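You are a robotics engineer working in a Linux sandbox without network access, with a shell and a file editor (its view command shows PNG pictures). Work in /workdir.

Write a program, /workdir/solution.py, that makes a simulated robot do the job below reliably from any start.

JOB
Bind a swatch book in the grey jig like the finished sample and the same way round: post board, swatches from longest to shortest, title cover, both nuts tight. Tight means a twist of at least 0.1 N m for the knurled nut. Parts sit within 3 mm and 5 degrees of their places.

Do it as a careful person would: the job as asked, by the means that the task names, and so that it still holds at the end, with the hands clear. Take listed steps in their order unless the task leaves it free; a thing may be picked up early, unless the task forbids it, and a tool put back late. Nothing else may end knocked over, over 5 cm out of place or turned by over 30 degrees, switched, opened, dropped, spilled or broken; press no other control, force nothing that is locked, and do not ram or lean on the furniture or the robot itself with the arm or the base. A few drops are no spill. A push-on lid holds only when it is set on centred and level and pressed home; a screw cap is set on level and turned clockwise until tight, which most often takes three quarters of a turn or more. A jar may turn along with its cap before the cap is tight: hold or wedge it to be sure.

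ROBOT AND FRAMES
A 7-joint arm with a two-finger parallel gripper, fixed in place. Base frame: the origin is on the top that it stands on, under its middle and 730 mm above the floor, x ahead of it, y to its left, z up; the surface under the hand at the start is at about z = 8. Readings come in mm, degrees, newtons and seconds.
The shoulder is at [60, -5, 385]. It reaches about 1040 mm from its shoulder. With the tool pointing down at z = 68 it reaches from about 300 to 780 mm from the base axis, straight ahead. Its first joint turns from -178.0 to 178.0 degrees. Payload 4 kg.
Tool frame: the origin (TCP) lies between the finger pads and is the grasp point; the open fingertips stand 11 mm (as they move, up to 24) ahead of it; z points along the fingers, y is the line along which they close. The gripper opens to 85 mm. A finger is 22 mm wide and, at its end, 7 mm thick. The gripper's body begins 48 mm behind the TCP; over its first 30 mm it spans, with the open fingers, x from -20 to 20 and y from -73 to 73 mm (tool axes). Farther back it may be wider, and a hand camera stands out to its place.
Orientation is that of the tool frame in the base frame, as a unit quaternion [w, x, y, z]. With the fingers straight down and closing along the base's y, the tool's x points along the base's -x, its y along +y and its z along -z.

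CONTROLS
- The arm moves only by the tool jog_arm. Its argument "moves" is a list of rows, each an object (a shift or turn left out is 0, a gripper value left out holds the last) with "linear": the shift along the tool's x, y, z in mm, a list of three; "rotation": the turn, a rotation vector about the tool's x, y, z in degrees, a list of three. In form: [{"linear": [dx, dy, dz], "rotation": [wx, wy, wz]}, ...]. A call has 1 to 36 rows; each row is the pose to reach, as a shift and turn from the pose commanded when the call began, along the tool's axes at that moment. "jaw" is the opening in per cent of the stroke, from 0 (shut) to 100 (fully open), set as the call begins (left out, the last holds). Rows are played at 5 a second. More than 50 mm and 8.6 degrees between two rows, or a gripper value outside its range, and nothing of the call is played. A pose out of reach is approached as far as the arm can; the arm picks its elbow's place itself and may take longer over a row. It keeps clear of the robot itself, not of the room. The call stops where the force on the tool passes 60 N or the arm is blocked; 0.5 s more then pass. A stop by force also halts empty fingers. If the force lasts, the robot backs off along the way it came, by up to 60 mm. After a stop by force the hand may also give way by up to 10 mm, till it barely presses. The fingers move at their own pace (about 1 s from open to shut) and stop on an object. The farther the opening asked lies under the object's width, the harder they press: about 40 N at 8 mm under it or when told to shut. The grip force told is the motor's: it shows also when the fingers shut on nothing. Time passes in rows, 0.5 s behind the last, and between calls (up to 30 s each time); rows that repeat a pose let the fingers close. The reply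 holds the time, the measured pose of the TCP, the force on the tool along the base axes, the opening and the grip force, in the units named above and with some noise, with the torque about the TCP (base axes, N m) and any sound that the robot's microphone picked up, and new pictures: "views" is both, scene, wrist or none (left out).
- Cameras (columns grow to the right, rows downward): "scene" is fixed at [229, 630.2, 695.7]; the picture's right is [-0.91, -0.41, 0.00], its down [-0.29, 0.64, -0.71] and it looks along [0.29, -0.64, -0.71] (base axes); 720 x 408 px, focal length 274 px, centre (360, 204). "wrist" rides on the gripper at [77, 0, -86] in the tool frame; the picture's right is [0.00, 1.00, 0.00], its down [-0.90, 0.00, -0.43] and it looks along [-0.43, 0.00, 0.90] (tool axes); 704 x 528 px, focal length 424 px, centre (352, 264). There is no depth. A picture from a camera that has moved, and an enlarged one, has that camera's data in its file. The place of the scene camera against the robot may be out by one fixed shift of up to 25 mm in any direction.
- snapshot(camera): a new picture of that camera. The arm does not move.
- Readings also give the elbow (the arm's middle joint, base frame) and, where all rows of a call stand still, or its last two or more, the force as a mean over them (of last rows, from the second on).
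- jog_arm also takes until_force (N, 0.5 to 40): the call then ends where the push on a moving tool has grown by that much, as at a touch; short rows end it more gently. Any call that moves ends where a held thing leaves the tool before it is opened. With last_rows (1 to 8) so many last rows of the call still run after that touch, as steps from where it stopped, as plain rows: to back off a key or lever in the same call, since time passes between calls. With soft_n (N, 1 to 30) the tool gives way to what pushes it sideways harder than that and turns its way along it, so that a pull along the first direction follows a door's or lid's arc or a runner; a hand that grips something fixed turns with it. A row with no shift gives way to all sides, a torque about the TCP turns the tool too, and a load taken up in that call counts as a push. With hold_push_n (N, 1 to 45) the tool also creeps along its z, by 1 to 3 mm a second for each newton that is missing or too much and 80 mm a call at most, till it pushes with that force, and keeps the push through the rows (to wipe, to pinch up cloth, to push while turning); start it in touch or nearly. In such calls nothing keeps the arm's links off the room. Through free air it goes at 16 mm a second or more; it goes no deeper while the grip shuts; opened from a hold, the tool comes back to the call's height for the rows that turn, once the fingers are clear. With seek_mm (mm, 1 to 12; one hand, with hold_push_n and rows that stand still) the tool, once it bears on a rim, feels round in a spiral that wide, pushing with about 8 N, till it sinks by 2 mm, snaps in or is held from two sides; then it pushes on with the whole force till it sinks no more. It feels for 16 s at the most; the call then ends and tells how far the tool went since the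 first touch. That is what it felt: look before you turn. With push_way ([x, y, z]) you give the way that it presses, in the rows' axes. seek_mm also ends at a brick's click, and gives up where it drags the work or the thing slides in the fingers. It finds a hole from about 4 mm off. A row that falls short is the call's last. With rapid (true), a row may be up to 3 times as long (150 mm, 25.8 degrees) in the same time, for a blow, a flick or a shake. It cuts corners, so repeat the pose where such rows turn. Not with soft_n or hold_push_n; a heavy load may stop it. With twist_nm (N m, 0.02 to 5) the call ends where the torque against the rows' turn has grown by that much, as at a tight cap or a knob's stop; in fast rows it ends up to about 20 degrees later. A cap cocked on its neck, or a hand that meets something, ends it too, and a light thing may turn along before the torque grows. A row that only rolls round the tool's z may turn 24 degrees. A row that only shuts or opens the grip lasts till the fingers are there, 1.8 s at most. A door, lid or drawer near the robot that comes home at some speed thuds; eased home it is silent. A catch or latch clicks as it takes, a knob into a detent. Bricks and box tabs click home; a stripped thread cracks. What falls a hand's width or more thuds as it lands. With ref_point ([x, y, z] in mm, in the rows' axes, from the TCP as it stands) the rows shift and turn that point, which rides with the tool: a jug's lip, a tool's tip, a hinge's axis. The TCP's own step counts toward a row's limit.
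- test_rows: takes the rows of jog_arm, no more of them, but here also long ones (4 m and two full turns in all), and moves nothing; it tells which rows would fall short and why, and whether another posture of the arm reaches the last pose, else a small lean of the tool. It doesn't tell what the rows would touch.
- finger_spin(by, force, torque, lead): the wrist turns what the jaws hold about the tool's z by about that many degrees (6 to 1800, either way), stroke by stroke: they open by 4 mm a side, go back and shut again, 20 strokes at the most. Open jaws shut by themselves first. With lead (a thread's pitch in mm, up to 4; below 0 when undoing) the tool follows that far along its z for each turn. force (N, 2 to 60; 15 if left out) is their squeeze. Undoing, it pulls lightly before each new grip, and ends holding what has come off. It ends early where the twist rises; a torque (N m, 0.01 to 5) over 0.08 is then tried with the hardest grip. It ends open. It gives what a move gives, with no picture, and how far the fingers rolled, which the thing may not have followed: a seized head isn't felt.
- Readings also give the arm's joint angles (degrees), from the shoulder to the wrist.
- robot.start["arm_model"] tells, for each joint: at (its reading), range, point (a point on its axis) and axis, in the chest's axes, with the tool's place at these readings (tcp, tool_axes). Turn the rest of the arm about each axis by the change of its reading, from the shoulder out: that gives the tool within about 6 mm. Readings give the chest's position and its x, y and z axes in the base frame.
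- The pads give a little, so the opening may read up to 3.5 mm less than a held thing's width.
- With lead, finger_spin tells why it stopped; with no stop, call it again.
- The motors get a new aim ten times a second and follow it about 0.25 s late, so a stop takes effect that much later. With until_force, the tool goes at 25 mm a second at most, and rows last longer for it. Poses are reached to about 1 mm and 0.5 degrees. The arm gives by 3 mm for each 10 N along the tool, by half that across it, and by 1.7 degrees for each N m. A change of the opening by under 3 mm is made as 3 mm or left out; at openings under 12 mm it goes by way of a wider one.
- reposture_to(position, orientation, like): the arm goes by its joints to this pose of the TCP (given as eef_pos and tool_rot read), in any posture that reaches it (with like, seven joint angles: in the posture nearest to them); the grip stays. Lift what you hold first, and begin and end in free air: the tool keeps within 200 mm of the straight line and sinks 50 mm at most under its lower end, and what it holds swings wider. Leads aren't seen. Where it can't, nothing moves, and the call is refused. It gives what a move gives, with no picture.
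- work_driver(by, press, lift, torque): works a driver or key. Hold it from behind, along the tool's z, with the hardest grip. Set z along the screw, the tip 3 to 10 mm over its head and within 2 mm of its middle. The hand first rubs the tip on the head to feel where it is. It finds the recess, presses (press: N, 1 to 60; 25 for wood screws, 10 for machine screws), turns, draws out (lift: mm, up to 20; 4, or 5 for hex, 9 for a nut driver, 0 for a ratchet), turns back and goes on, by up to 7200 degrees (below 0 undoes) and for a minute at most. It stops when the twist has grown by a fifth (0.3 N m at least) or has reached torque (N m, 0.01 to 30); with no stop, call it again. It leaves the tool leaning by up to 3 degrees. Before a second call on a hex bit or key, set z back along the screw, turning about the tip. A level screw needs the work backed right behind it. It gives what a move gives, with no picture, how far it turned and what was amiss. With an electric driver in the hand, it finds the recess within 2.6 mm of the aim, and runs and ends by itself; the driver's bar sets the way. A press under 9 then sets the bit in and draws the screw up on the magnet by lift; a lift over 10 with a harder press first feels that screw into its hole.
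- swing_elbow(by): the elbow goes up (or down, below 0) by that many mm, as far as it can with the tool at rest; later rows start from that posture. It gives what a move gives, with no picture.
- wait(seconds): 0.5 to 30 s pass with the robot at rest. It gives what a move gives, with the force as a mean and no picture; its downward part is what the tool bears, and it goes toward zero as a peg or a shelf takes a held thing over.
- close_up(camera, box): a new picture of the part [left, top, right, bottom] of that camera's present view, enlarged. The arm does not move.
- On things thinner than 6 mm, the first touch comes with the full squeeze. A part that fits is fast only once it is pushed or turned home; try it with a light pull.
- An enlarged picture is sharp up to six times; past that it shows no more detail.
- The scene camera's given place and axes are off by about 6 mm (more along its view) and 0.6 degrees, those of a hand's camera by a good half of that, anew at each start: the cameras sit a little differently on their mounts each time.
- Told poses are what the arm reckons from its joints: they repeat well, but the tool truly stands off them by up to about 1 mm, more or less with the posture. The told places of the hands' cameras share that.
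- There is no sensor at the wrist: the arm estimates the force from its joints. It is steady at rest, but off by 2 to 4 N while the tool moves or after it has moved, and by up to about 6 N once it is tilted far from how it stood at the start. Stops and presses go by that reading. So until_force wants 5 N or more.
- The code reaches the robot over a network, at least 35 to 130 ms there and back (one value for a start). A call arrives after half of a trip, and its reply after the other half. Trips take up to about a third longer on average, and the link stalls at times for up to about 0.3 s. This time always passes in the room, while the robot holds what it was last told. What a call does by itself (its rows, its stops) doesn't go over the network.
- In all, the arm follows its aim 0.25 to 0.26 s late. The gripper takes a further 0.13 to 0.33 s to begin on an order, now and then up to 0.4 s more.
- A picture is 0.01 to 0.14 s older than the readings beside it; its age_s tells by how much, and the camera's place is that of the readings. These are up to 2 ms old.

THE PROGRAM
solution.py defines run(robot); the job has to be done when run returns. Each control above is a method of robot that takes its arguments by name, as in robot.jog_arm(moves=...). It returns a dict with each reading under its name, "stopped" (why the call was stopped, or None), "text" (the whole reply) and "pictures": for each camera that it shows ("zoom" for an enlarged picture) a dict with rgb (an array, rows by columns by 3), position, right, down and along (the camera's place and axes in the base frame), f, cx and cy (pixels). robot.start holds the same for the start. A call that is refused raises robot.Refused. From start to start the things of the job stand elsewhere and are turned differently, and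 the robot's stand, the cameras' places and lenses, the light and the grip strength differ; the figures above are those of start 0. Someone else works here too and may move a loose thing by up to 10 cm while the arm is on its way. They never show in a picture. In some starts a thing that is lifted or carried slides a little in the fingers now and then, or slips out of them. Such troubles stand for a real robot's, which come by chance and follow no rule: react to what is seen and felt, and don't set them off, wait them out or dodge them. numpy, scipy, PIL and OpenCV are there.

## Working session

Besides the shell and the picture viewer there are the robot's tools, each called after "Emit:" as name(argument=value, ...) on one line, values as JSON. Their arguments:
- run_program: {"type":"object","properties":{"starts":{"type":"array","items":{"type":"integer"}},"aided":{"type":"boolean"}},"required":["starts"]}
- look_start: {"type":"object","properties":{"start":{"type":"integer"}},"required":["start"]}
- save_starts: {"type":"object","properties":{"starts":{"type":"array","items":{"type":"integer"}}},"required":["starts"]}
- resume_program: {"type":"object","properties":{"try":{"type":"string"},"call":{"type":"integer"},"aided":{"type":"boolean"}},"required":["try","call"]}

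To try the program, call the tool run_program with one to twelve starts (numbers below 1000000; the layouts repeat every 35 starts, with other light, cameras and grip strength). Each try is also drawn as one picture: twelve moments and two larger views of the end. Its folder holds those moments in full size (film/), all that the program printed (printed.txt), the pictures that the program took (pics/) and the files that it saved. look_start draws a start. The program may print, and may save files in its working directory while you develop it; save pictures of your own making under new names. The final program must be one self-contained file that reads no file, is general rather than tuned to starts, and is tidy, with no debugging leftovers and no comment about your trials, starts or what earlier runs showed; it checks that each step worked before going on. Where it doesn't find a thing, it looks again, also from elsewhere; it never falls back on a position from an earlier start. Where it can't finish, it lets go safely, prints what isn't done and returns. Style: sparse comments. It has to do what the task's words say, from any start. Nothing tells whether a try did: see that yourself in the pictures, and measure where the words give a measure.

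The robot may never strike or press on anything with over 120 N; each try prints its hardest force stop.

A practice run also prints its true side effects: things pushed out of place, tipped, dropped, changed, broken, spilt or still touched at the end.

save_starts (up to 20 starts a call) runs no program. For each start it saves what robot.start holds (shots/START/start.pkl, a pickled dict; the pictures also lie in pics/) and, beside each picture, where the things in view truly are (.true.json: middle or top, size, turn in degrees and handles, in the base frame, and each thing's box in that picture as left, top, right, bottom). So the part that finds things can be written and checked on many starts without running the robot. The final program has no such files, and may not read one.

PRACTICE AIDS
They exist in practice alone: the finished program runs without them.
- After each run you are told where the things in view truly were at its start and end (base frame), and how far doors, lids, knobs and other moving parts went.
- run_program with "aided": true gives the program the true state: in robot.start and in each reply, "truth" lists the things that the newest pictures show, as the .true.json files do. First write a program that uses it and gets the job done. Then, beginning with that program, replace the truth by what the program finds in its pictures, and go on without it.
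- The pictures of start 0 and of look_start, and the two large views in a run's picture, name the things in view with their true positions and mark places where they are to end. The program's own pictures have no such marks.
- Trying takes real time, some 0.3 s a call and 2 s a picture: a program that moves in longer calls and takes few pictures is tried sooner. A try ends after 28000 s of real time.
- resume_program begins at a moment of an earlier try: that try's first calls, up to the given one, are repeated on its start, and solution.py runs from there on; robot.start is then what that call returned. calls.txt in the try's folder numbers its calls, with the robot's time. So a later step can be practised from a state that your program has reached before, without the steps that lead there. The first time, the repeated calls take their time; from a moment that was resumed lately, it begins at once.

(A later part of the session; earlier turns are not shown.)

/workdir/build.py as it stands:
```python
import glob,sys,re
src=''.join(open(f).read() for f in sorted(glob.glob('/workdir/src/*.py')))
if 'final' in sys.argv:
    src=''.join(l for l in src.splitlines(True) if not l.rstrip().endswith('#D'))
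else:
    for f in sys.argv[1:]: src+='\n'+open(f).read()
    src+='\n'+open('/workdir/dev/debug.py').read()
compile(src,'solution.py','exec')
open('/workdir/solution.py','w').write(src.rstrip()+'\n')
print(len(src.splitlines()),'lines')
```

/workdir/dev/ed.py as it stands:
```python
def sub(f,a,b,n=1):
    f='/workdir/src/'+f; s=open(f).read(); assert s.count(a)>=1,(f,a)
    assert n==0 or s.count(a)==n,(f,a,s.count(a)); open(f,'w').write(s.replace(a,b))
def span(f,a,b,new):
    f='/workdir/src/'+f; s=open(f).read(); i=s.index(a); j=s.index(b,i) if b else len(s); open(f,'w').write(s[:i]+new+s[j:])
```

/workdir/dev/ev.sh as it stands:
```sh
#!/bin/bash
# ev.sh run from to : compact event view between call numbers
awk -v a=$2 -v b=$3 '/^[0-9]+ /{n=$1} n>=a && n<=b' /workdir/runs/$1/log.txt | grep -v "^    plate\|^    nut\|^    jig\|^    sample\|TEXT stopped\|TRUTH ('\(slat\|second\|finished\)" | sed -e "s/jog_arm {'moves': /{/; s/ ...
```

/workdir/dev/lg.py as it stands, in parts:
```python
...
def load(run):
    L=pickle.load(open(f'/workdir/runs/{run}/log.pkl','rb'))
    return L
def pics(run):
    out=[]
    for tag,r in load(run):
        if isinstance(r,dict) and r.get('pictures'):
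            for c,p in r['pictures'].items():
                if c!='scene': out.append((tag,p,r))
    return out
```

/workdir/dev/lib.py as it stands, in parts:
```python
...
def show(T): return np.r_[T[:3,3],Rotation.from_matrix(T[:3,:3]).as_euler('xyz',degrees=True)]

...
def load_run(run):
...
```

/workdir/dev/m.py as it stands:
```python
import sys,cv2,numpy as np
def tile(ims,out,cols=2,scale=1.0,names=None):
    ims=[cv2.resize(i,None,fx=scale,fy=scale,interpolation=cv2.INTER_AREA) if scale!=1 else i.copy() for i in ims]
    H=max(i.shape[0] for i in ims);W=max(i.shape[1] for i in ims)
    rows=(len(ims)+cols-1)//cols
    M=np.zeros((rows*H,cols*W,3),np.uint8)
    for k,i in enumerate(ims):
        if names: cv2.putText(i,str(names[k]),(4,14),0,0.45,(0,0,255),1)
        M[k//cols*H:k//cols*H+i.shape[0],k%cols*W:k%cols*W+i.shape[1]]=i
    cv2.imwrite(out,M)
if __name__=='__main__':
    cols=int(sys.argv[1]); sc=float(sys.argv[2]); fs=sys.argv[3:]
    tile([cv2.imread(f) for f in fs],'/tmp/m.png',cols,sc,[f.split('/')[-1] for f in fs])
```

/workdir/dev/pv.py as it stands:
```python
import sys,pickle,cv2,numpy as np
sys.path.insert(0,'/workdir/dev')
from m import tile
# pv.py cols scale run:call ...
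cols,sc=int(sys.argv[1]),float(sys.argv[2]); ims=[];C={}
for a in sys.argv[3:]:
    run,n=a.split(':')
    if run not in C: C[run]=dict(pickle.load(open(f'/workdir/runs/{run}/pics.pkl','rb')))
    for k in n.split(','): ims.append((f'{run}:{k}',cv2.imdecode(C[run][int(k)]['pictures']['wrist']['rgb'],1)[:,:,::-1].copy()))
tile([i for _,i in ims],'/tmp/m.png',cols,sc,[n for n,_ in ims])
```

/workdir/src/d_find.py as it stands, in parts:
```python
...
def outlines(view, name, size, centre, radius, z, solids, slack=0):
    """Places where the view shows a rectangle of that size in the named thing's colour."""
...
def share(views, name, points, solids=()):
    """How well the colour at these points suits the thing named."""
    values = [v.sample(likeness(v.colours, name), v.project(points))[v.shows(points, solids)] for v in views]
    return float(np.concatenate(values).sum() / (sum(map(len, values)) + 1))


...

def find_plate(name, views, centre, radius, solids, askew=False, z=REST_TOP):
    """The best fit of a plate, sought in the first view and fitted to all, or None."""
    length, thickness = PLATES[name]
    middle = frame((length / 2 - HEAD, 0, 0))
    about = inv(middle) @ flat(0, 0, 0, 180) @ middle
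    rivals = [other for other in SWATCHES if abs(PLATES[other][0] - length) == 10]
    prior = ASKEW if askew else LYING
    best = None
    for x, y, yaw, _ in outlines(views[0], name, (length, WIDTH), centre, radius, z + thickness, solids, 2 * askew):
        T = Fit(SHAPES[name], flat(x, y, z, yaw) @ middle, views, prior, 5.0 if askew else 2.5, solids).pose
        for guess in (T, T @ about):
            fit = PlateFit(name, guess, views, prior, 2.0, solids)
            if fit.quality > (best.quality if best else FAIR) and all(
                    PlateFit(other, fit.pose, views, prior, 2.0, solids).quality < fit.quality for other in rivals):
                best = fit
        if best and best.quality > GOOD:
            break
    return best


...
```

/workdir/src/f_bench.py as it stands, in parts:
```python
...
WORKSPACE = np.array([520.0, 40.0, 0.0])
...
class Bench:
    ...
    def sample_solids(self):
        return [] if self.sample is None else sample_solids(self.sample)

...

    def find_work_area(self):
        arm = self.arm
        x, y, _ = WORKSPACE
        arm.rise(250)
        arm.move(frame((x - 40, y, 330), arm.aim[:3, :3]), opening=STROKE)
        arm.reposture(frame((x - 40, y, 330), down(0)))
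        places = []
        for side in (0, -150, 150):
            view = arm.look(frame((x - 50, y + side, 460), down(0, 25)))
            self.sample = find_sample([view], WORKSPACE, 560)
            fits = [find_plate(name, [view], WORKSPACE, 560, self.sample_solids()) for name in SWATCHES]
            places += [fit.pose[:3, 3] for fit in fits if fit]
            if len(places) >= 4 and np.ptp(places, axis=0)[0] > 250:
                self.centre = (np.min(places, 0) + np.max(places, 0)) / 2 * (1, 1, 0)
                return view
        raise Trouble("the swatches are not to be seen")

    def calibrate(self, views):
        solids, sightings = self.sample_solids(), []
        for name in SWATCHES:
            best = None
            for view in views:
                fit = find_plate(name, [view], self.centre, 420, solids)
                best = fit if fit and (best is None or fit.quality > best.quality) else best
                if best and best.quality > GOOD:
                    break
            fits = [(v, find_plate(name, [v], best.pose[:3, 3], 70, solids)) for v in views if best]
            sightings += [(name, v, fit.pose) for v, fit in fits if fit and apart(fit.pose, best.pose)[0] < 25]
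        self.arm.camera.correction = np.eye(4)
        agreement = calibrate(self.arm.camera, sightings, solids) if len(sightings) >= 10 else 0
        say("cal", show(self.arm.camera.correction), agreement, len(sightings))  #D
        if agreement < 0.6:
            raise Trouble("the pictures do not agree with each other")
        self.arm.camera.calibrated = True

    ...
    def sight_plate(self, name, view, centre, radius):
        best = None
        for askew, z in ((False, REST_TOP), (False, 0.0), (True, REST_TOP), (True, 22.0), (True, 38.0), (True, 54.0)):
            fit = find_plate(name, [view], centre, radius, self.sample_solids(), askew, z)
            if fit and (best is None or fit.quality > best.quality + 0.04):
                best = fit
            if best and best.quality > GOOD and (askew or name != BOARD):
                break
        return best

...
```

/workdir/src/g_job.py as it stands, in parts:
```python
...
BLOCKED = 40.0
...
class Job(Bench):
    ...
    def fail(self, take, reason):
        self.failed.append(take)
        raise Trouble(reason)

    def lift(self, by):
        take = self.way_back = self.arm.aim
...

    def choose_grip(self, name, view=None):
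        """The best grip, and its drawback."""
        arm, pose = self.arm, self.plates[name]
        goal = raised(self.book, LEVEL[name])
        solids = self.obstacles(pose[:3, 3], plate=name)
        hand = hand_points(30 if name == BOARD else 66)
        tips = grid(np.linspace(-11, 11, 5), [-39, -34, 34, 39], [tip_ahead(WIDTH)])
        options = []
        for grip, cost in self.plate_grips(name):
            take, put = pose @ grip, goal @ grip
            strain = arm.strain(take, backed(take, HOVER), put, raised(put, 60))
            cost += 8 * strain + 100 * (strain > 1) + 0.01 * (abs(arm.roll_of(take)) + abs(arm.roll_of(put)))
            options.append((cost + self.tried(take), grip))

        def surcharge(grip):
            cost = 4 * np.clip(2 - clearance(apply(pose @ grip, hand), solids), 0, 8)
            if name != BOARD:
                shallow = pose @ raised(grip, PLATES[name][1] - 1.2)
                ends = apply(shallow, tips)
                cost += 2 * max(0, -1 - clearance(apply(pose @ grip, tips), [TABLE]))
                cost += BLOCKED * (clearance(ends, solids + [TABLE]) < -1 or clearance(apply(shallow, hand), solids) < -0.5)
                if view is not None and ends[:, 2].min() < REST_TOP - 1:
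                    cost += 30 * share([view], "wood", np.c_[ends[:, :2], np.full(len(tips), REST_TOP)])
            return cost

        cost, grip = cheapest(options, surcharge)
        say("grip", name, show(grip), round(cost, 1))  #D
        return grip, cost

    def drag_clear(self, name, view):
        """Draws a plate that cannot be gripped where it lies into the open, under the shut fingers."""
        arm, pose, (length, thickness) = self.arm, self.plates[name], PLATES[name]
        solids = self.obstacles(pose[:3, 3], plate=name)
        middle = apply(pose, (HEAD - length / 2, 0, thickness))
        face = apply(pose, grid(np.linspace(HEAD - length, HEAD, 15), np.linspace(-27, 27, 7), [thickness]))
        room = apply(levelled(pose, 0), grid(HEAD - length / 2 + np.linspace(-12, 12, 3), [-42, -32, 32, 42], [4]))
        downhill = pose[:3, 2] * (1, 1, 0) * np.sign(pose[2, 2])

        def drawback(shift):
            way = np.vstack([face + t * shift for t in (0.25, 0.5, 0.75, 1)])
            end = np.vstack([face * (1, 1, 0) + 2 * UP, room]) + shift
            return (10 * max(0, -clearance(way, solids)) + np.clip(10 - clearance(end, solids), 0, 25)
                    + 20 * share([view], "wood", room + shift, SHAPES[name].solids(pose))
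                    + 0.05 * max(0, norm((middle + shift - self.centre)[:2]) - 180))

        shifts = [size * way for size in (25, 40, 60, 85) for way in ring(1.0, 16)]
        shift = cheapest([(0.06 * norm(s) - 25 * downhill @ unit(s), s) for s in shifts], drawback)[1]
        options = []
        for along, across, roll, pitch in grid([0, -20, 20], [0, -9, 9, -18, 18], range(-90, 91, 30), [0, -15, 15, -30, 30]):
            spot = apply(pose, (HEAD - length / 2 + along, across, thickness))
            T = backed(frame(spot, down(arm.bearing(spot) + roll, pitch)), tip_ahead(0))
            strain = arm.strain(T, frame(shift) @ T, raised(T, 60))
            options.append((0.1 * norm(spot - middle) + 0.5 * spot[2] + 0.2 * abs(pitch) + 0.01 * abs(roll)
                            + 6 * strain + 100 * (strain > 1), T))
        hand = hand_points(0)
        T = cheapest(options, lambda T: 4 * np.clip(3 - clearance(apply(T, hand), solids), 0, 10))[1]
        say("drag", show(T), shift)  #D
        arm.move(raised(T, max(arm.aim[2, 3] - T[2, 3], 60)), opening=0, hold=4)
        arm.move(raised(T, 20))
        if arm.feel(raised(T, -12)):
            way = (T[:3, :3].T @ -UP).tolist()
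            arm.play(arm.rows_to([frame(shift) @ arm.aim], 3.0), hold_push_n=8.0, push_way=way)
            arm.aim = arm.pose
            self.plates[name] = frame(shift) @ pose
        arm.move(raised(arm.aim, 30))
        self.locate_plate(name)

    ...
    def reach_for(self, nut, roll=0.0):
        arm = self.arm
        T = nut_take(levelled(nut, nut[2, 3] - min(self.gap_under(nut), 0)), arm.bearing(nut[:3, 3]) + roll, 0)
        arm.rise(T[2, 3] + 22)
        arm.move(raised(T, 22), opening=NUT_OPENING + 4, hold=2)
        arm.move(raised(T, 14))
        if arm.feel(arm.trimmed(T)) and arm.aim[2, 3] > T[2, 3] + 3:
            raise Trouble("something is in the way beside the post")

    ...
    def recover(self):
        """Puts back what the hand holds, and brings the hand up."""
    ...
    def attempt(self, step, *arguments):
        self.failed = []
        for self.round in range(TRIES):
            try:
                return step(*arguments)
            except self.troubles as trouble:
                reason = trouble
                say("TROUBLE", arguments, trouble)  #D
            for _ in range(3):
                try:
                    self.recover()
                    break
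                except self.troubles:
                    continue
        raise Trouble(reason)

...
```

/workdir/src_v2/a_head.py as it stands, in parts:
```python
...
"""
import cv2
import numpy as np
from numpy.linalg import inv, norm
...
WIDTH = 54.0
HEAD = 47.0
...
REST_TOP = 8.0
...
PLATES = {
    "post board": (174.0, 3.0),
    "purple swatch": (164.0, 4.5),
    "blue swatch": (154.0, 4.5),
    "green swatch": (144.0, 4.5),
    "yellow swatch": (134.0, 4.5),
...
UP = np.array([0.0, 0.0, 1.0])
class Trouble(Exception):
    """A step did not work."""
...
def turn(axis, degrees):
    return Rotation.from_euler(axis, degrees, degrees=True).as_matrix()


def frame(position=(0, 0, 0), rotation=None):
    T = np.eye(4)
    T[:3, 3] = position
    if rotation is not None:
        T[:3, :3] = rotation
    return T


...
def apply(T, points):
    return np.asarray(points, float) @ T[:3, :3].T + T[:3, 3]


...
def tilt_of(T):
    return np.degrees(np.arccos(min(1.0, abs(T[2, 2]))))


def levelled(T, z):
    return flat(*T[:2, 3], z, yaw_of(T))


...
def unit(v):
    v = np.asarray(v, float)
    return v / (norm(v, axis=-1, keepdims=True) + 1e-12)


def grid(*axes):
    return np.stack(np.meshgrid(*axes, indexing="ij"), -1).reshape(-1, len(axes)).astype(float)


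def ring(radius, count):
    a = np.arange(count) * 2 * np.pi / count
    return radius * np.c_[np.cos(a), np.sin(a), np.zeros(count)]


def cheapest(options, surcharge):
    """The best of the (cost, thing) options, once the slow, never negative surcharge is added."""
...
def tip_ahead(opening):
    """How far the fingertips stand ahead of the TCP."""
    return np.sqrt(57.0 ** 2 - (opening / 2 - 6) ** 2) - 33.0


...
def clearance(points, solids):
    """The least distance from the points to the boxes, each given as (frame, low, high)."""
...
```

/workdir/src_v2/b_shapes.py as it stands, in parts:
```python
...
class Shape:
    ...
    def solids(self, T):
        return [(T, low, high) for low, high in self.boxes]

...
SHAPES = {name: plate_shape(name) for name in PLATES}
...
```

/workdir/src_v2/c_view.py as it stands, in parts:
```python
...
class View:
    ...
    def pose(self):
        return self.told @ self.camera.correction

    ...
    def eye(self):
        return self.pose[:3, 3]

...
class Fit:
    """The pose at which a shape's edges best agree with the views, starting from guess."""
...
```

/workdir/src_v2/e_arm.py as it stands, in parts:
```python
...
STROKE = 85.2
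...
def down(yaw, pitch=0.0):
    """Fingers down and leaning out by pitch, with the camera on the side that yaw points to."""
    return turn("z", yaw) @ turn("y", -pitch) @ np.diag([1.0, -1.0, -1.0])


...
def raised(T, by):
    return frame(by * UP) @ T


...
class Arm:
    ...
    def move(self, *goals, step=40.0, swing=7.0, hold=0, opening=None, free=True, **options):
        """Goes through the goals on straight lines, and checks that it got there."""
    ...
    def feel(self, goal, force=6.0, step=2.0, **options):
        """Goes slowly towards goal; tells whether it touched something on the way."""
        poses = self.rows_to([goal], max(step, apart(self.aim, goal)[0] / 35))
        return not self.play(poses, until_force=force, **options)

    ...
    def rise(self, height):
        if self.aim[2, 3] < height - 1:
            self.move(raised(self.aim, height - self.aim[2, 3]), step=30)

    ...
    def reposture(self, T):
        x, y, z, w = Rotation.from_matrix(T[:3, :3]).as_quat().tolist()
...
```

```bash
cd /workdir && dev/ev.sh 017_start27 156 200 "knurled\|cover\|board" | cut -c1-130; python3 dev/pv.py 3 0.6 017_start27:$(python3 -c "
import pickle;P=dict(pickle.load(open('runs/017_start27/pics.pkl','rb')));print(','.join(str(n) for n in sorted(P) if 159<=n<=186))" | cut -d, -f1-3,10-12)
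```

```text
156 {1} [531.1, 135.9, 101.1] F [-1.6, 1, 0.6] w 54.0 31.6 
157 {3, jaw: 70.4} [553.1, 90.1, 92] F [-2.1, 1, -0.1] w 60.1 0.0 
158 {3, jaw: 56.9} [553.1, 89.7, 91.9] F [-2, 0.8, 0.4] w 48.7 0.0 
## TROUBLE ('pink swatch',) the arm stopped: INJECTED the held thing left the tool
159 {2} [546.1, 90.4, 110.5] F [-1.5, 0.3, 0] w 48.7 0.0 
160 {1} [546, 90.2, 135] F [-1.3, -1.6, -1.6] w 48.7 0.0 
161 {6, jaw: 100, V} [533.3, 90.4, 230.1] F [0.4, -1.5, -1.1] w 84.8 0.0 
 T ('paper swatch', (124, 54, 4)) ([554, 89, 31], -180, 0, [29, 34])
 T ('paper swatch', (114, 54, 4)) ([543, 129, 22], -180, 50, [0, 44])
162 {5, jaw: 100, V} [483.4, 90.2, 230.3] F [-0.5, -0.8, 1.6] w 84.8 0.1 
163 {9, jaw: 100, V} [558.4, 129.7, 440.4] F [-2.2, 0, 0.5] w 84.8 0.0 
164 {9, jaw: 100, V} [738.6, 129.1, 299.7] F [-0.9, 0.9, 0.6] w 84.8 0.1 
165 {7, jaw: 100, V} [738.9, 239.6, 239.3] F [-1.8, -0.1, 0.2] w 84.8 0.0 
166 {9, jaw: 100, V} [738, 19, 239.8] F [-1.7, -0.1, 1.2] w 84.8 0.1 
167 {7, jaw: 100, V} [588.3, 19.4, 240.1] F [-0.4, 0.5, 1.8] w 84.8 0.0 
168 {6, jaw: 100, V} [477.9, 20.3, 239.6] F [0.1, 0.5, 1] w 84.8 0.0 
169 {9, jaw: 100, V} [478.7, 259.5, 240] F [-1, -1, 1.3] w 84.8 0.1 
170 {6, jaw: 100, V} [588.9, 259.5, 239.7] F [-1.5, -0.9, 0] w 84.8 0.2 
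## TROUBLE ('pink swatch',) the pink swatch is not to be seen
171 {2} [585.7, 260.2, 260.4] F [-0.8, -0.6, -1.6] w 84.8 0.2 
172 {4, jaw: 100, V} [568.4, 259.7, 229.9] F [-0.2, 0.2, 0.7] w 84.8 0.2 
173 {5, jaw: 100, V} [519.3, 259.7, 230.5] F [-0.8, -0.1, 1.4] w 84.8 0.0 
## grip pink swatch [ 26.78 0. 19.49 180. 8. 0. ] 8.1
174 {10, jaw: 77.5, V} [585.1, 225.5, 137.2] F [-0.5, -0.4, 1] w 65.9 0.1 
## hover pink swatch [553.1 128.1 21.28 -49.63 -0.1 0.62] 0.83
## grip pink swatch [-30. 0. 18.99 180. 0. 0. ] 60.6
## drag [542.96 143.07 34.15 180. 0. 17. ] [-23.1 9.57 0. ]
175 {11, jaw: 0.0} [543.3, 143.2, 137.6] F [-0.3, 0.6, -0.7] w 0.0 34.4 
176 {3} [543.1, 143.2, 54.9] F [-2.1, -1.8, 1.6] w 0.0 34.3 
177 {16, uf: 6.0} [543.4, 144, 39.9] F [-0.1, 2, 0.4] w 0.0 34.4 stopped in row 10: force
178 {9, 'hold_push_n': 8} [519.6, 151.6, 27.9] F [0.6, -1, 0.1] w 0.0 34.6 
179 {1} [520.4, 152.2, 58.5] F [-0.2, -2, 0.3] w 0.0 34.4 
180 {3} [520, 152.3, 135.3] F [-0.8, -0.6, -1.5] w 0.0 34.1 
181 {7, jaw: 100, V} [510, 138.5, 230.2] F [-1.1, 0.4, -0.1] w 85.3 0.1 
 T ('paper swatch', (164, 54, 4)) ([535, 90, 13], -180, 0, [11, 16])
 T ('paper swatch', (124, 54, 4)) ([554, 89, 31], -179, 0, [29, 34])
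 T ('paper swatch', (114, 54, 4)) ([540, 127, 23], -179, 53, [0, 46])
182 {5, jaw: 100, V} [460.5, 137.9, 230.3] F [-0.4, 0.6, -0.1] w 85.3 0.1 
183 {9, jaw: 100, V} [559.2, 129.9, 440.4] F [-0.7, -0.1, 0.9] w 85.3 0.1 
184 {9, jaw: 100, V} [739.2, 130.1, 300.1] F [-1.1, 1, 0.9] w 85.3 0.0 
185 {7, jaw: 100, V} [738.9, 240.9, 239.9] F [-1.9, -0.8, 2.3] w 85.3 0.1 
186 {9, jaw: 100, V} [739.1, 20.4, 239.9] F [-1.1, 0.3, -0.5] w 85.3 0.0 
187 {7, jaw: 100, V} [588.8, 20.7, 240.1] F [-0.4, -2.3, -0.6] w 85.3 0.0 
188 {6, jaw: 100, V} [478.9, 20.2, 240.3] F [0.4, -1.1, 0.5] w 85.3 0.1 
189 {9, jaw: 100, V} [478.4, 260.3, 240.2] F [-1.9, -1.1, 1.4] w 85.3 0.0 
190 {6, jaw: 100, V} [588.5, 260.1, 240.3] F [-2.9, -0.7, 1.4] w 85.3 0.1 
## TROUBLE ('pink swatch',) the pink swatch is not to be seen
191 {2} [585.3, 260.2, 260] F [-0.1, -0.8, -1.3] w 85.3 0.0 
192 {4, jaw: 100, V} [568.3, 260, 229.7] F [-0.4, -0.8, 1.6] w 85.3 0.1 
## grip pink swatch [ -7.22 2.38 16.1 173.01 7.94 -0.97] 57.0
193 {7, jaw: 77.5, V} [528.2, 127.2, 163.7] F [-0.3, 0.6, 1.1] w 65.9 0.1 
194 {5, jaw: 100, V} [529.3, 126.7, 229.8] F [-0.5, -1.1, -0.8] w 85.3 0.1 
## grip pink swatch [-17.39 0. 19.29 180. -4. 0. ] 57.4
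195 {5, jaw: 77.5, V} [528.3, 125.6, 165.1] F [-2, -1.6, 0.5] w 65.9 0.0 
## hover pink swatch [550.29 125.37 22.19 -52.64 -0.06 1.14] 0.87
## grip pink swatch [-20.16 0. 19.59 180. -12. 0. ] 64.7
## drag [540.02 139.67 34.29 180. 0. -13.28] [17.68 17.68 0. ]
196 {7, jaw: 0.0} [539.9, 140.5, 165.4] F [-0.9, -0.5, 0.5] w 0.0 34.7 
197 {3} [540.9, 140.2, 54] F [-1, -0.2, 0.8] w 0.0 34.1 
198 {16, uf: 6.0} [540.5, 141.1, 40.6] F [-0.5, 0.4, 0.9] w 0.0 34.5 stopped in row 10: force
199 {9, 'hold_push_n': 8} [557.9, 158.4, 26.1] F [-1.7, -2.3, 0.6] w 0.0 34.4 
200 {1} [557.4, 157.8, 55.5] F [-0.2, -0.4, 0.1] w 0.0 33.9 
```

View /tmp/m.png

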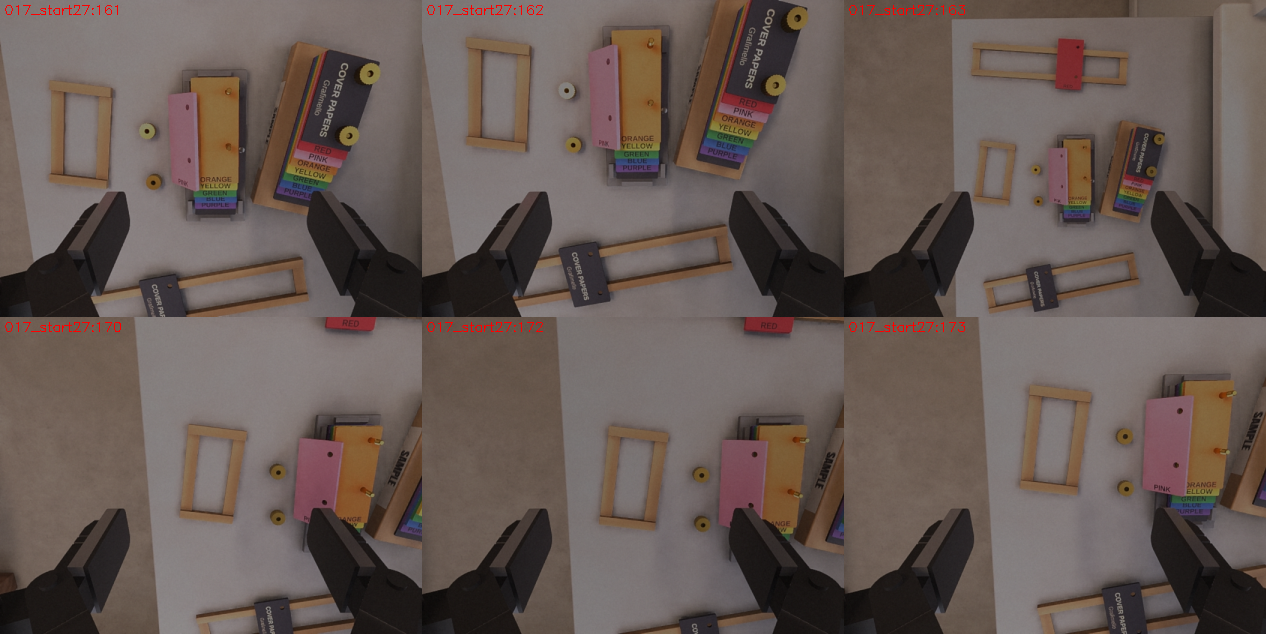

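```bash
cd /workdir && dev/ev.sh 017_start32 212 246 "knurled\|cover\|board\|(1[23456]4" | cut -c1-130; python3 dev/pv.py 3 0.6 017_start32:$(python3 -c "
import pickle;P=dict(pickle.load(open('runs/017_start32/pics.pkl','rb')));print(','.join(str(n) for n in sorted(P) if n in (215,222,223,224,229,230,231,238,239,245,252,253,284)))" | cut -d, -f1,3,4,7,9,10)
```

```text
212 {3} [518.3, 201.9, 124.2] F [-0.8, -0.3, 0.7] w 48.0 0.1 
213 {1} [518.4, 202.6, 134.8] F [0.7, -2.4, -1] w 48.0 0.1 
214 {6, jaw: 100, V} [503.6, 202.5, 229.4] F [-0.6, -1.1, -0.6] w 85.2 0.1 
 T ('paper swatch', (114, 54, 4)) ([522, 209, 2], -180, 0, [0, 5])
## grip pink swatch [-10. 0. 18.99 180. 0. 0. ] 58.4
215 {6, jaw: 77.5, V} [509.8, 209.2, 143.9] F [-0.8, -0.3, -0.7] w 66.0 0.0 
## hover pink swatch [531.86 209.71 0.77 0.07 -0.23 0.36] 0.85
## grip pink swatch [-10. 0. 18.99 180. 0. 0. ] 57.3
## drag [521.84 209.65 28.91 180. 0. 24.9 ] [15.31 36.96 0. ]
216 {8, jaw: 0.0} [521.2, 210.1, 144] F [-0.9, -0.8, -0.6] w 0.0 19.5 
217 {3} [522.5, 210.4, 48.3] F [-0.4, 0, -0.1] w 0.0 19.7 
218 {16, uf: 6.0} [521.8, 210.3, 28.1] F [-0.3, -1.4, 0.7] w 0.0 13.9 stopped in row 13: force
219 {14, 'hold_push_n': 8} [537.6, 245.6, 28.2] F [-1.6, -4.1, 9.3] w 0.0 14.0 
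220 {1} [536.4, 246.6, 53.8] F [0.2, -0.7, 0.3] w 0.0 19.5 
221 {3} [536.7, 246.8, 135.5] F [-1, 0.1, -0.7] w 0.0 19.4 
222 {8, jaw: 100, V} [527.7, 246.8, 230.3] F [-0.5, -0.6, 0.1] w 85.2 0.0 
 T ('paper swatch', (114, 54, 4)) ([537, 240, 2], 168, 0, [0, 5])
## grip pink swatch [-10. 0. 18.99 180. 0. 0. ] 0.6
223 {6, jaw: 77.5, V} [536.8, 241.8, 145.5] F [-0.9, 0.5, -0.4] w 66.5 0.1 
## hover pink swatch [546.8 238.55 0.86 0.14 -0.12 -12.32] 0.68
## grip pink swatch [ 24. 0. 18.99 180. 0. 0. ] 13.8
224 {7, jaw: 77.5, V} [571.1, 233.9, 42.9] F [-0.7, -0.7, 0.1] w 66.5 0.2 
## close pink swatch [546.85 238.65 0.58 0.2 -0.05 -12.37] 0.54
225 {1} [570.5, 234.5, 33.2] F [-0.8, -0.4, 1.1] w 66.5 0.0 
226 {6, uf: 6.0} [571.2, 234, 25] F [-0.7, -0.6, 1] w 66.5 0.3 stopped in row 6: force
## TROUBLE ('pink swatch',) something is in the way beside the pink swatch
227 {3} [571.1, 234, 44.8] F [-0.6, 1, 1.2] w 66.5 0.1 
228 {4} [570.3, 233.3, 134.9] F [0.2, -0.3, -0.3] w 66.5 0.0 
## grip pink swatch [-10. 0. 18.99 180. 0. 0. ] 0.6
229 {4, jaw: 77.5, V} [537.4, 240.3, 144.1] F [0.8, 0.1, 0.3] w 66.5 0.1 
## hover pink swatch [546.57 238.72 0.68 0.04 -0.05 -12.29] 0.67
## grip pink swatch [-10. 0. 18.99 180. 0. 0. ] 14.6
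230 {6, jaw: 77.5, V} [536.9, 240.9, 42.4] F [-0.3, -0.6, 1.3] w 66.5 0.0 
## close pink swatch [546.6 238.74 0.45 0.26 0.02 -12.38] 0.57
231 {1} [535.9, 240, 32.8] F [-1, 0.5, -0.1] w 66.5 0.1 
232 {6, uf: 6.0} [537.8, 242, 21.1] F [-1.5, -0.2, 2.3] w 66.5 0.1 stopped in row 6: force
233 {1} [537.8, 242.1, 21.1] F [-1.2, -0.2, 2.3] w 66.5 0.1 
234 {5, jaw: 56.9} [538.4, 242.5, 25.3] F [-0.2, -0.1, 0.3] w 49.7 0.1 stopped in row 5: the held thing left the tool
## TROUBLE ('pink swatch',) the arm stopped: stopped in row 5: the held thing left the tool
235 {3} [538.9, 242.2, 45.1] F [0.1, 0, -0.4] w 49.7 0.1 
236 {3} [539.1, 242.1, 135.4] F [0.4, -0.2, -0.6] w 49.7 0.1 
## grip pink swatch [-10. 0. 18.99 180. 0. 0. ] 0.6
237 {4, jaw: 77.5, V} [537.1, 241, 144.1] F [0, 0.5, -0.8] w 66.5 0.1 
 T ('paper swatch', (114, 54, 4)) ([537, 239, 2], 168, 0, [0, 5])
## hover pink swatch [546.59 236.92 0.6 0.07 -0.09 -12.36] 0.59
## grip pink swatch [-10. 0. 18.99 180. 0. 0. ] 14.8
238 {6, jaw: 77.5, V} [537.3, 238.9, 42.2] F [-0.1, -0.1, 0.9] w 66.5 0.0 
## close pink swatch [546.71 236.65 0.06 -0.08 -0.13 -12.38] 0.57
239 {1} [537.6, 239.1, 32.6] F [0.2, -1, -0.4] w 66.5 0.1 
240 {6, uf: 6.0} [536.7, 239, 20.9] F [-0.1, 0, 0.1] w 66.7 0.0 stopped in row 6: force
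241 {1} [536.8, 238, 20.8] F [-0.6, 1.7, -0.6] w 66.7 0.1 
242 {5, jaw: 56.9} [538, 239.5, 25.2] F [-1.8, 0.4, 7.8] w 48.7 1.2 
## TROUBLE ('pink swatch',) the fingers missed the pink swatch
243 {2} [536.3, 238, 41.4] F [-0.5, -0.8, -0.2] w 48.0 0.1 
244 {4} [536, 237.9, 134.6] F [-0.2, 0.9, -0.6] w 48.0 0.1 
## grip pink swatch [ 0.16 0. 19.59 180. 12. 0. ] 4.4
245 {5, jaw: 77.5, V} [572.3, 231.1, 142.2] F [-1, 0.3, 0.2] w 66.0 0.0 
 T ('paper swatch', (114, 54, 4)) ([536, 238, 2], 169, 0, [0, 5])
## hover pink swatch [546.51 236.14 1.02 -0.96 -1.63 -10.71] 0.7
## grip pink swatch [ 10. 0. 18.99 180. 0. 0. ] 18.8
## drag [536.58 238.1 28.92 180. 0. 26.99] [-17.68 17.68 0. ]
246 {10, jaw: 0.0} [536.4, 238.3, 141.9] F [0.3, -0.3, -0.4] w 0.0 17.9 
```

View /tmp/m.png

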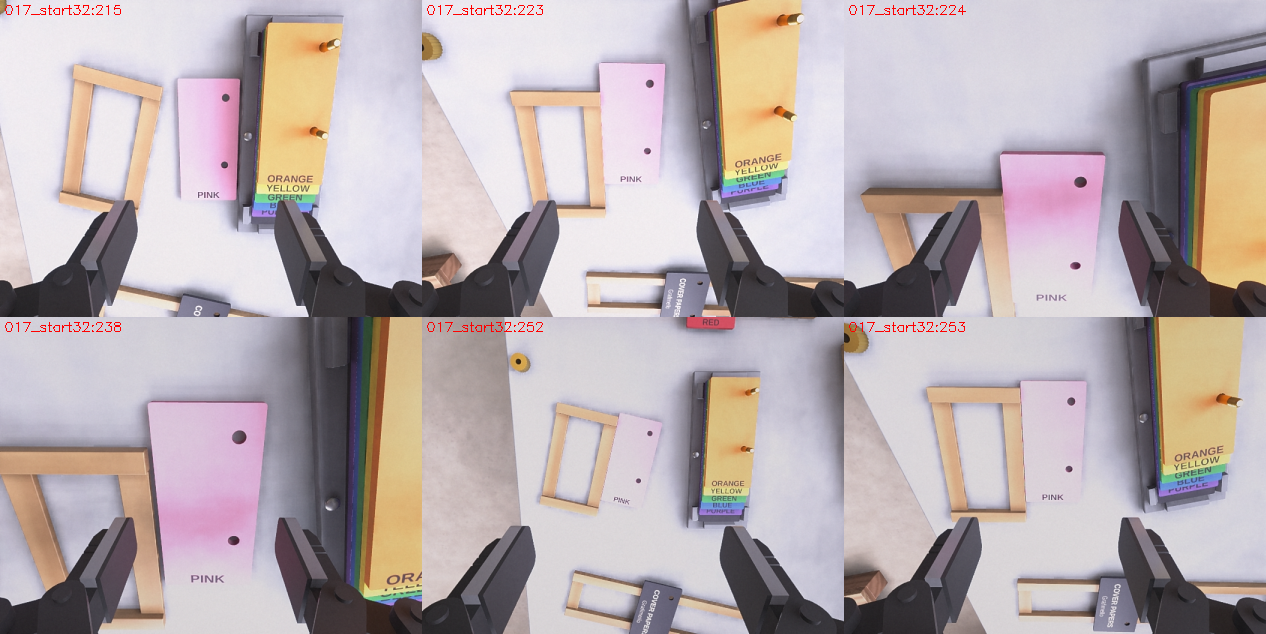

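```bash
cd /workdir/dev && cat > /tmp/e6.py <<'EOF'
from ed import *
sub('a_head.py', "import cv2\n", "from contextlib import suppress\n\nimport cv2\n")
# steep plates
sub('d_find.py', "askew=False, z=REST_TOP):", "askew=False, z=REST_TOP, roll=0.0):")
span('d_find.py', "    for x, y, yaw, _ in outlines(views[0], name, (length, WIDTH)", "        for guess in (T, T @ about):", '''    size = (length, WIDTH * np.cos(np.radians(roll)))
    found = outlines(views[0], name, size, centre, radius, z + thickness, solids, 2 * askew)
    for guess in [frame((x, y, z), turn("z", yaw) @ turn("x", a)) for x, y, yaw, _ in found for a in {roll, -roll}]:
        T = Fit(SHAPES[name], guess @ middle, views, prior, 5.0 if askew else 2.5, solids).pose
''')
span('f_bench.py', "        for askew, z in ((False", "            if fit and (best is None", '''        searches = [(False, REST_TOP, 0), (False, 0.0, 0)] + [(True, z, 0) for z in (REST_TOP, 22.0, 38.0, 54.0)]
        for askew, z, roll in searches + [(True, 20.0, roll) for roll in (35, 55)]:
            fit = find_plate(name, [view], centre, radius, self.sample_solids(), askew, z, roll)
''')
# posture
span('f_bench.py', "    def find_work_area(self", "        places = []", '''    def reset_posture(self):
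        arm, place = self.arm, WORKSPACE + (-40, 0, 330)
        arm.rise(250)
        with suppress(Trouble):
            arm.move(frame(place, arm.aim[:3, :3]), opening=STROKE)
        arm.reposture(frame(place, down(0)))

    def unwind(self):
        """A wrist that has flipped over has little roll left."""
        if abs(self.arm.joints[4]) > 85:
            self.reset_posture()

    def find_work_area(self):
        arm = self.arm
        x, y, _ = WORKSPACE
        self.reset_posture()
''')
sub('g_job.py', "            try:\n                return step(*arguments)", "            try:\n                self.unwind()\n                return step(*arguments)")
sub('g_job.py', "        arm.rise(T[2, 3] + 22)\n", "        self.unwind()\n        arm.rise(T[2, 3] + 22)\n")
span('g_job.py', "            for _ in range(3):\n                try:\n                    self.recover()", "        raise Trouble(reason)\n\n    def work", '''            for _ in range(3):
                with suppress(*self.troubles):
                    self.recover()
                    break
''')
# wood
sub('g_job.py', "tips = grid(np.linspace(-11, 11, 5), [-39, -34, 34, 39], [tip_ahead(WIDTH)])", "tips = grid(np.linspace(-11, 11, 5), [-39, -34, 34, 39], [tip_ahead(WIDTH)])\n        swept = grid(np.linspace(-12, 12, 7), [-41, -36, -31, 31, 36, 41], [tip_ahead(WIDTH)])")
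sub('g_job.py', """                    cost += 30 * share([view], "wood", np.c_[ends[:, :2], np.full(len(tips), REST_TOP)])
""", """                    cost += np.clip(250 * (self.slats(view, apply(shallow, swept), name) - 0.03), 0, BLOCKED)
""")
sub('g_job.py', "    def choose_grip(self", '''    def slats(self, view, points, name):
        """The share of the points that lie over a wooden rest, going by the colour beside the plate named."""
        return share([view], "wood", points * (1, 1, 0) + 4 * UP, SHAPES[name].solids(self.plates[name]))

    def choose_grip(self''')
span('g_job.py', "        face = apply(pose, grid(np.linspace(HEAD - length, HEAD, 15)", "        options = []\n        for along", '''        face = apply(pose, grid(np.linspace(HEAD - length, HEAD, 15), np.linspace(-27, 27, 7), [thickness]))
        sides = np.r_[-47:-30:4, 31:48:4]
        room = apply(levelled(pose, 0), grid(HEAD - length / 2 + np.linspace(-16, 16, 5), sides, [4]))
        downhill = pose[:3, 2] * (1, 1, 0)
        steep = tilt_of(pose) > 25

        def drawback(shift):
            way = np.vstack([face + t * shift for t in (0.25, 0.5, 0.75, 1)])
            end = np.vstack([face * (1, 1, 0) + 2 * UP, room]) + shift
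            wood = 80 * self.slats(view, room + shift, name) + 120 * self.slats(view, way[way[:, 2] < 12], name)
            return (10 * max(0, -clearance(way, solids)) + np.clip(10 - clearance(end, solids), 0, 25) + wood
                    + 0.05 * max(0, norm((middle + shift - self.centre)[:2]) - 180))

        shifts = [size * way for size in (25, 40, 60, 85, 110) for way in ring(1.0, 24)]
        shift = cheapest([(0.06 * norm(s) - (90 if steep else 25) * downhill @ unit(s), s) for s in shifts], drawback)[1]
''')
sub('g_job.py', "0.1 * norm(spot - middle) + 0.5 * spot[2] + 0.2", "0.1 * norm(spot - middle) + 0.5 * spot[2] * (not steep) + 0.2")
sub('g_job.py', "        arm.move(raised(T, 20))\n        if arm.feel(raised(T, -12)):", "        arm.move(raised(T, 32 if steep else 20))\n        if arm.feel(raised(T, -12)):")
sub('g_job.py', "            arm.aim = arm.pose\n            self.plates[name] = frame(shift) @ pose", "            arm.aim = raised(arm.aim, arm.pose[2, 3] - arm.aim[2, 3])\n            self.plates[name] = frame(shift) @ pose")
EOF
PYTHONPATH=. python3 /tmp/e6.py; cat > t_steep.py <<'EOF'
from lib import *
class B(Bench):
    def __init__(s): pass
run,name,ns=sys.argv[1:4]; P,view,jig,sample,log=load_run(run); a,b=map(int,ns.split('-'))
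s=B(); s.sample=sample
for n in [n for n in sorted(P) if a<=n<=b]:
    v=view(n); t=time.time(); f=s.sight_plate(name,v,v.eye*(1,1,0),1.1*v.eye[2]); L=PLATES[name][0]
    tr=[(t['centre'],t['tilt']) for t in P[n]['truth'] if int(t.get('size',[0])[0])==L and t['name']!='finished sample']
    print(n,tr,f and (show(f.pose@frame((HEAD-L/2,0,2))),round(f.quality,2)),'%.1fs'%(time.time()-t))
EOF
python3 t_steep.py 017_start27 "pink swatch" 161-195
```

```text
161 [([543.0, 129.0, 22.0], 50)] (array([542.9 , 128.97,  23.15, -49.32,  -0.06,   0.5 ]), np.float64(0.89)) 1.9s
162 [([543.0, 129.0, 22.0], 50)] (array([542.69, 128.66,  22.73, -49.32,  -0.04,   0.49]), np.float64(0.87)) 1.9s
163 [([543.0, 129.0, 22.0], 50)] (array([543.04, 128.79,  25.5 , -49.26,  -0.69,   0.49]), np.float64(0.88)) 2.8s
164 [([543.0, 129.0, 22.0], 50)] (array([540.79, 128.69,  23.93, -48.86,   5.34,   0.67]), np.float64(0.65)) 2.7s
165 [([543.0, 129.0, 22.0], 50)] (array([538.12, 127.74,  19.3 , -46.98,   4.47,  -0.41]), np.float64(0.65)) 2.5s
166 [([543.0, 129.0, 22.0], 50)] None 2.3s
167 [([543.0, 129.0, 22.0], 50)] (array([541.47, 129.85,  19.26, -48.98,   1.28,   0.95]), np.float64(0.76)) 2.5s
168 [([543.0, 129.0, 22.0], 50)] (array([545.39, 126.11,  29.86, -49.69,  -7.17,  -1.95]), np.float64(0.64)) 2.6s
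169 [([543.0, 129.0, 22.0], 50)] (array([542.97, 130.52,  25.1 , -50.29,  -0.48,   0.75]), np.float64(0.74)) 2.1s
170 [([543.0, 129.0, 22.0], 50)] (array([541.96, 128.18,  20.41, -48.31,   0.34,   0.43]), np.float64(0.67)) 2.9s
172 [([543.0, 129.0, 22.0], 50)] (array([542.81, 129.33,  22.55, -49.23,  -0.11,   0.62]), np.float64(0.7)) 2.8s
173 [([543.0, 129.0, 22.0], 50)] (array([542.79, 129.36,  23.18, -49.52,  -0.37,   0.69]), np.float64(0.9)) 2.0s
174 [([543.0, 129.0, 22.0], 50)] (array([543.04, 129.48,  22.5 , -49.67,  -0.07,   0.59]), np.float64(0.83)) 1.8s
181 [([540.0, 127.0, 23.0], 53)] (array([540.34, 126.71,  23.71, -52.57,   0.02,   1.12]), np.float64(0.9)) 1.9s
182 [([540.0, 127.0, 23.0], 53)] (array([540.26, 126.58,  23.68, -52.66,   0.06,   1.19]), np.float64(0.9)) 2.0s
183 [([540.0, 127.0, 23.0], 53)] (array([540.3 , 126.72,  25.3 , -52.34,  -0.17,   1.09]), np.float64(0.9)) 2.7s
184 [([540.0, 127.0, 23.0], 53)] (array([537.  , 126.53,  23.28, -52.1 ,   6.21,   1.16]), np.float64(0.65)) 2.6s
185 [([540.0, 127.0, 23.0], 53)] (array([542.03, 128.19,  26.76, -53.55,   0.86,   0.76]), np.float64(0.65)) 2.6s
186 [([540.0, 127.0, 23.0], 53)] (array([572.39, 116.09,  56.89, -54.88, -12.25,  -3.69]), np.float64(0.53)) 2.4s
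187 [([540.0, 127.0, 23.0], 53)] (array([540.5 , 126.12,  23.68, -52.6 ,  -0.06,   1.1 ]), np.float64(0.76)) 2.6s
188 [([540.0, 127.0, 23.0], 53)] (array([540.36, 126.37,  23.83, -52.53,  -0.23,   1.04]), np.float64(0.73)) 2.3s
189 [([540.0, 127.0, 23.0], 53)] (array([540.14, 127.17,  23.32, -52.6 ,  -0.03,   1.15]), np.float64(0.76)) 2.0s
190 [([540.0, 127.0, 23.0], 53)] (array([539.54, 126.22,  20.91, -51.71,   0.31,   1.09]), np.float64(0.65)) 2.8s
192 [([540.0, 127.0, 23.0], 53)] (array([540.08, 126.87,  23.18, -52.7 ,   0.04,   1.19]), np.float64(0.7)) 2.0s
193 [([540.0, 127.0, 23.0], 53)] (array([540.4 , 126.92,  23.48, -52.63,  -0.01,   1.13]), np.float64(0.88)) 1.8s
194 [([540.0, 127.0, 23.0], 53)] (array([540.22, 126.81,  23.87, -52.62,  -0.11,   1.13]), np.float64(0.89)) 1.1s
195 [([540.0, 127.0, 23.0], 53)] (array([540.25, 126.77,  23.38, -52.63,  -0.04,   1.14]), np.float64(0.87)) 1.8s
```

```bash
cd /workdir && python3 build.py dev/faults.py && cp -r src src_v3a && cat > dev/ov.sh <<'EOF'
#!/bin/bash
for d in /workdir/runs/$1_*; do echo "== ${d##*/} $(tail -n1 $d/printed.txt | cut -c1-60)"; awk '/^[0-9]+ /{n=$1} /TROUBLE|## drag|reposture|Error/{print n, $0}' $d/log.txt | grep -v "^[0-9] [0-9] reposture" | sed -e 's/the arm stopped: //; s/; the commanded.*//; s/## TROUBLE //; s/ the held thing left the tool//; s/[0-9]* reposture.*/reposture/; s/## drag \[[^]]*\]/drag/; s/ swatch//g; s/[(),'"'"']//g; s/  */ /g; s/INJECTED/INJ/; s/stopped in row/SLIP/' | cut -c1-70 | tr '\n' ';'; echo; done
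EOF
chmod +x dev/ov.sh
```

```text
1999 lines
```

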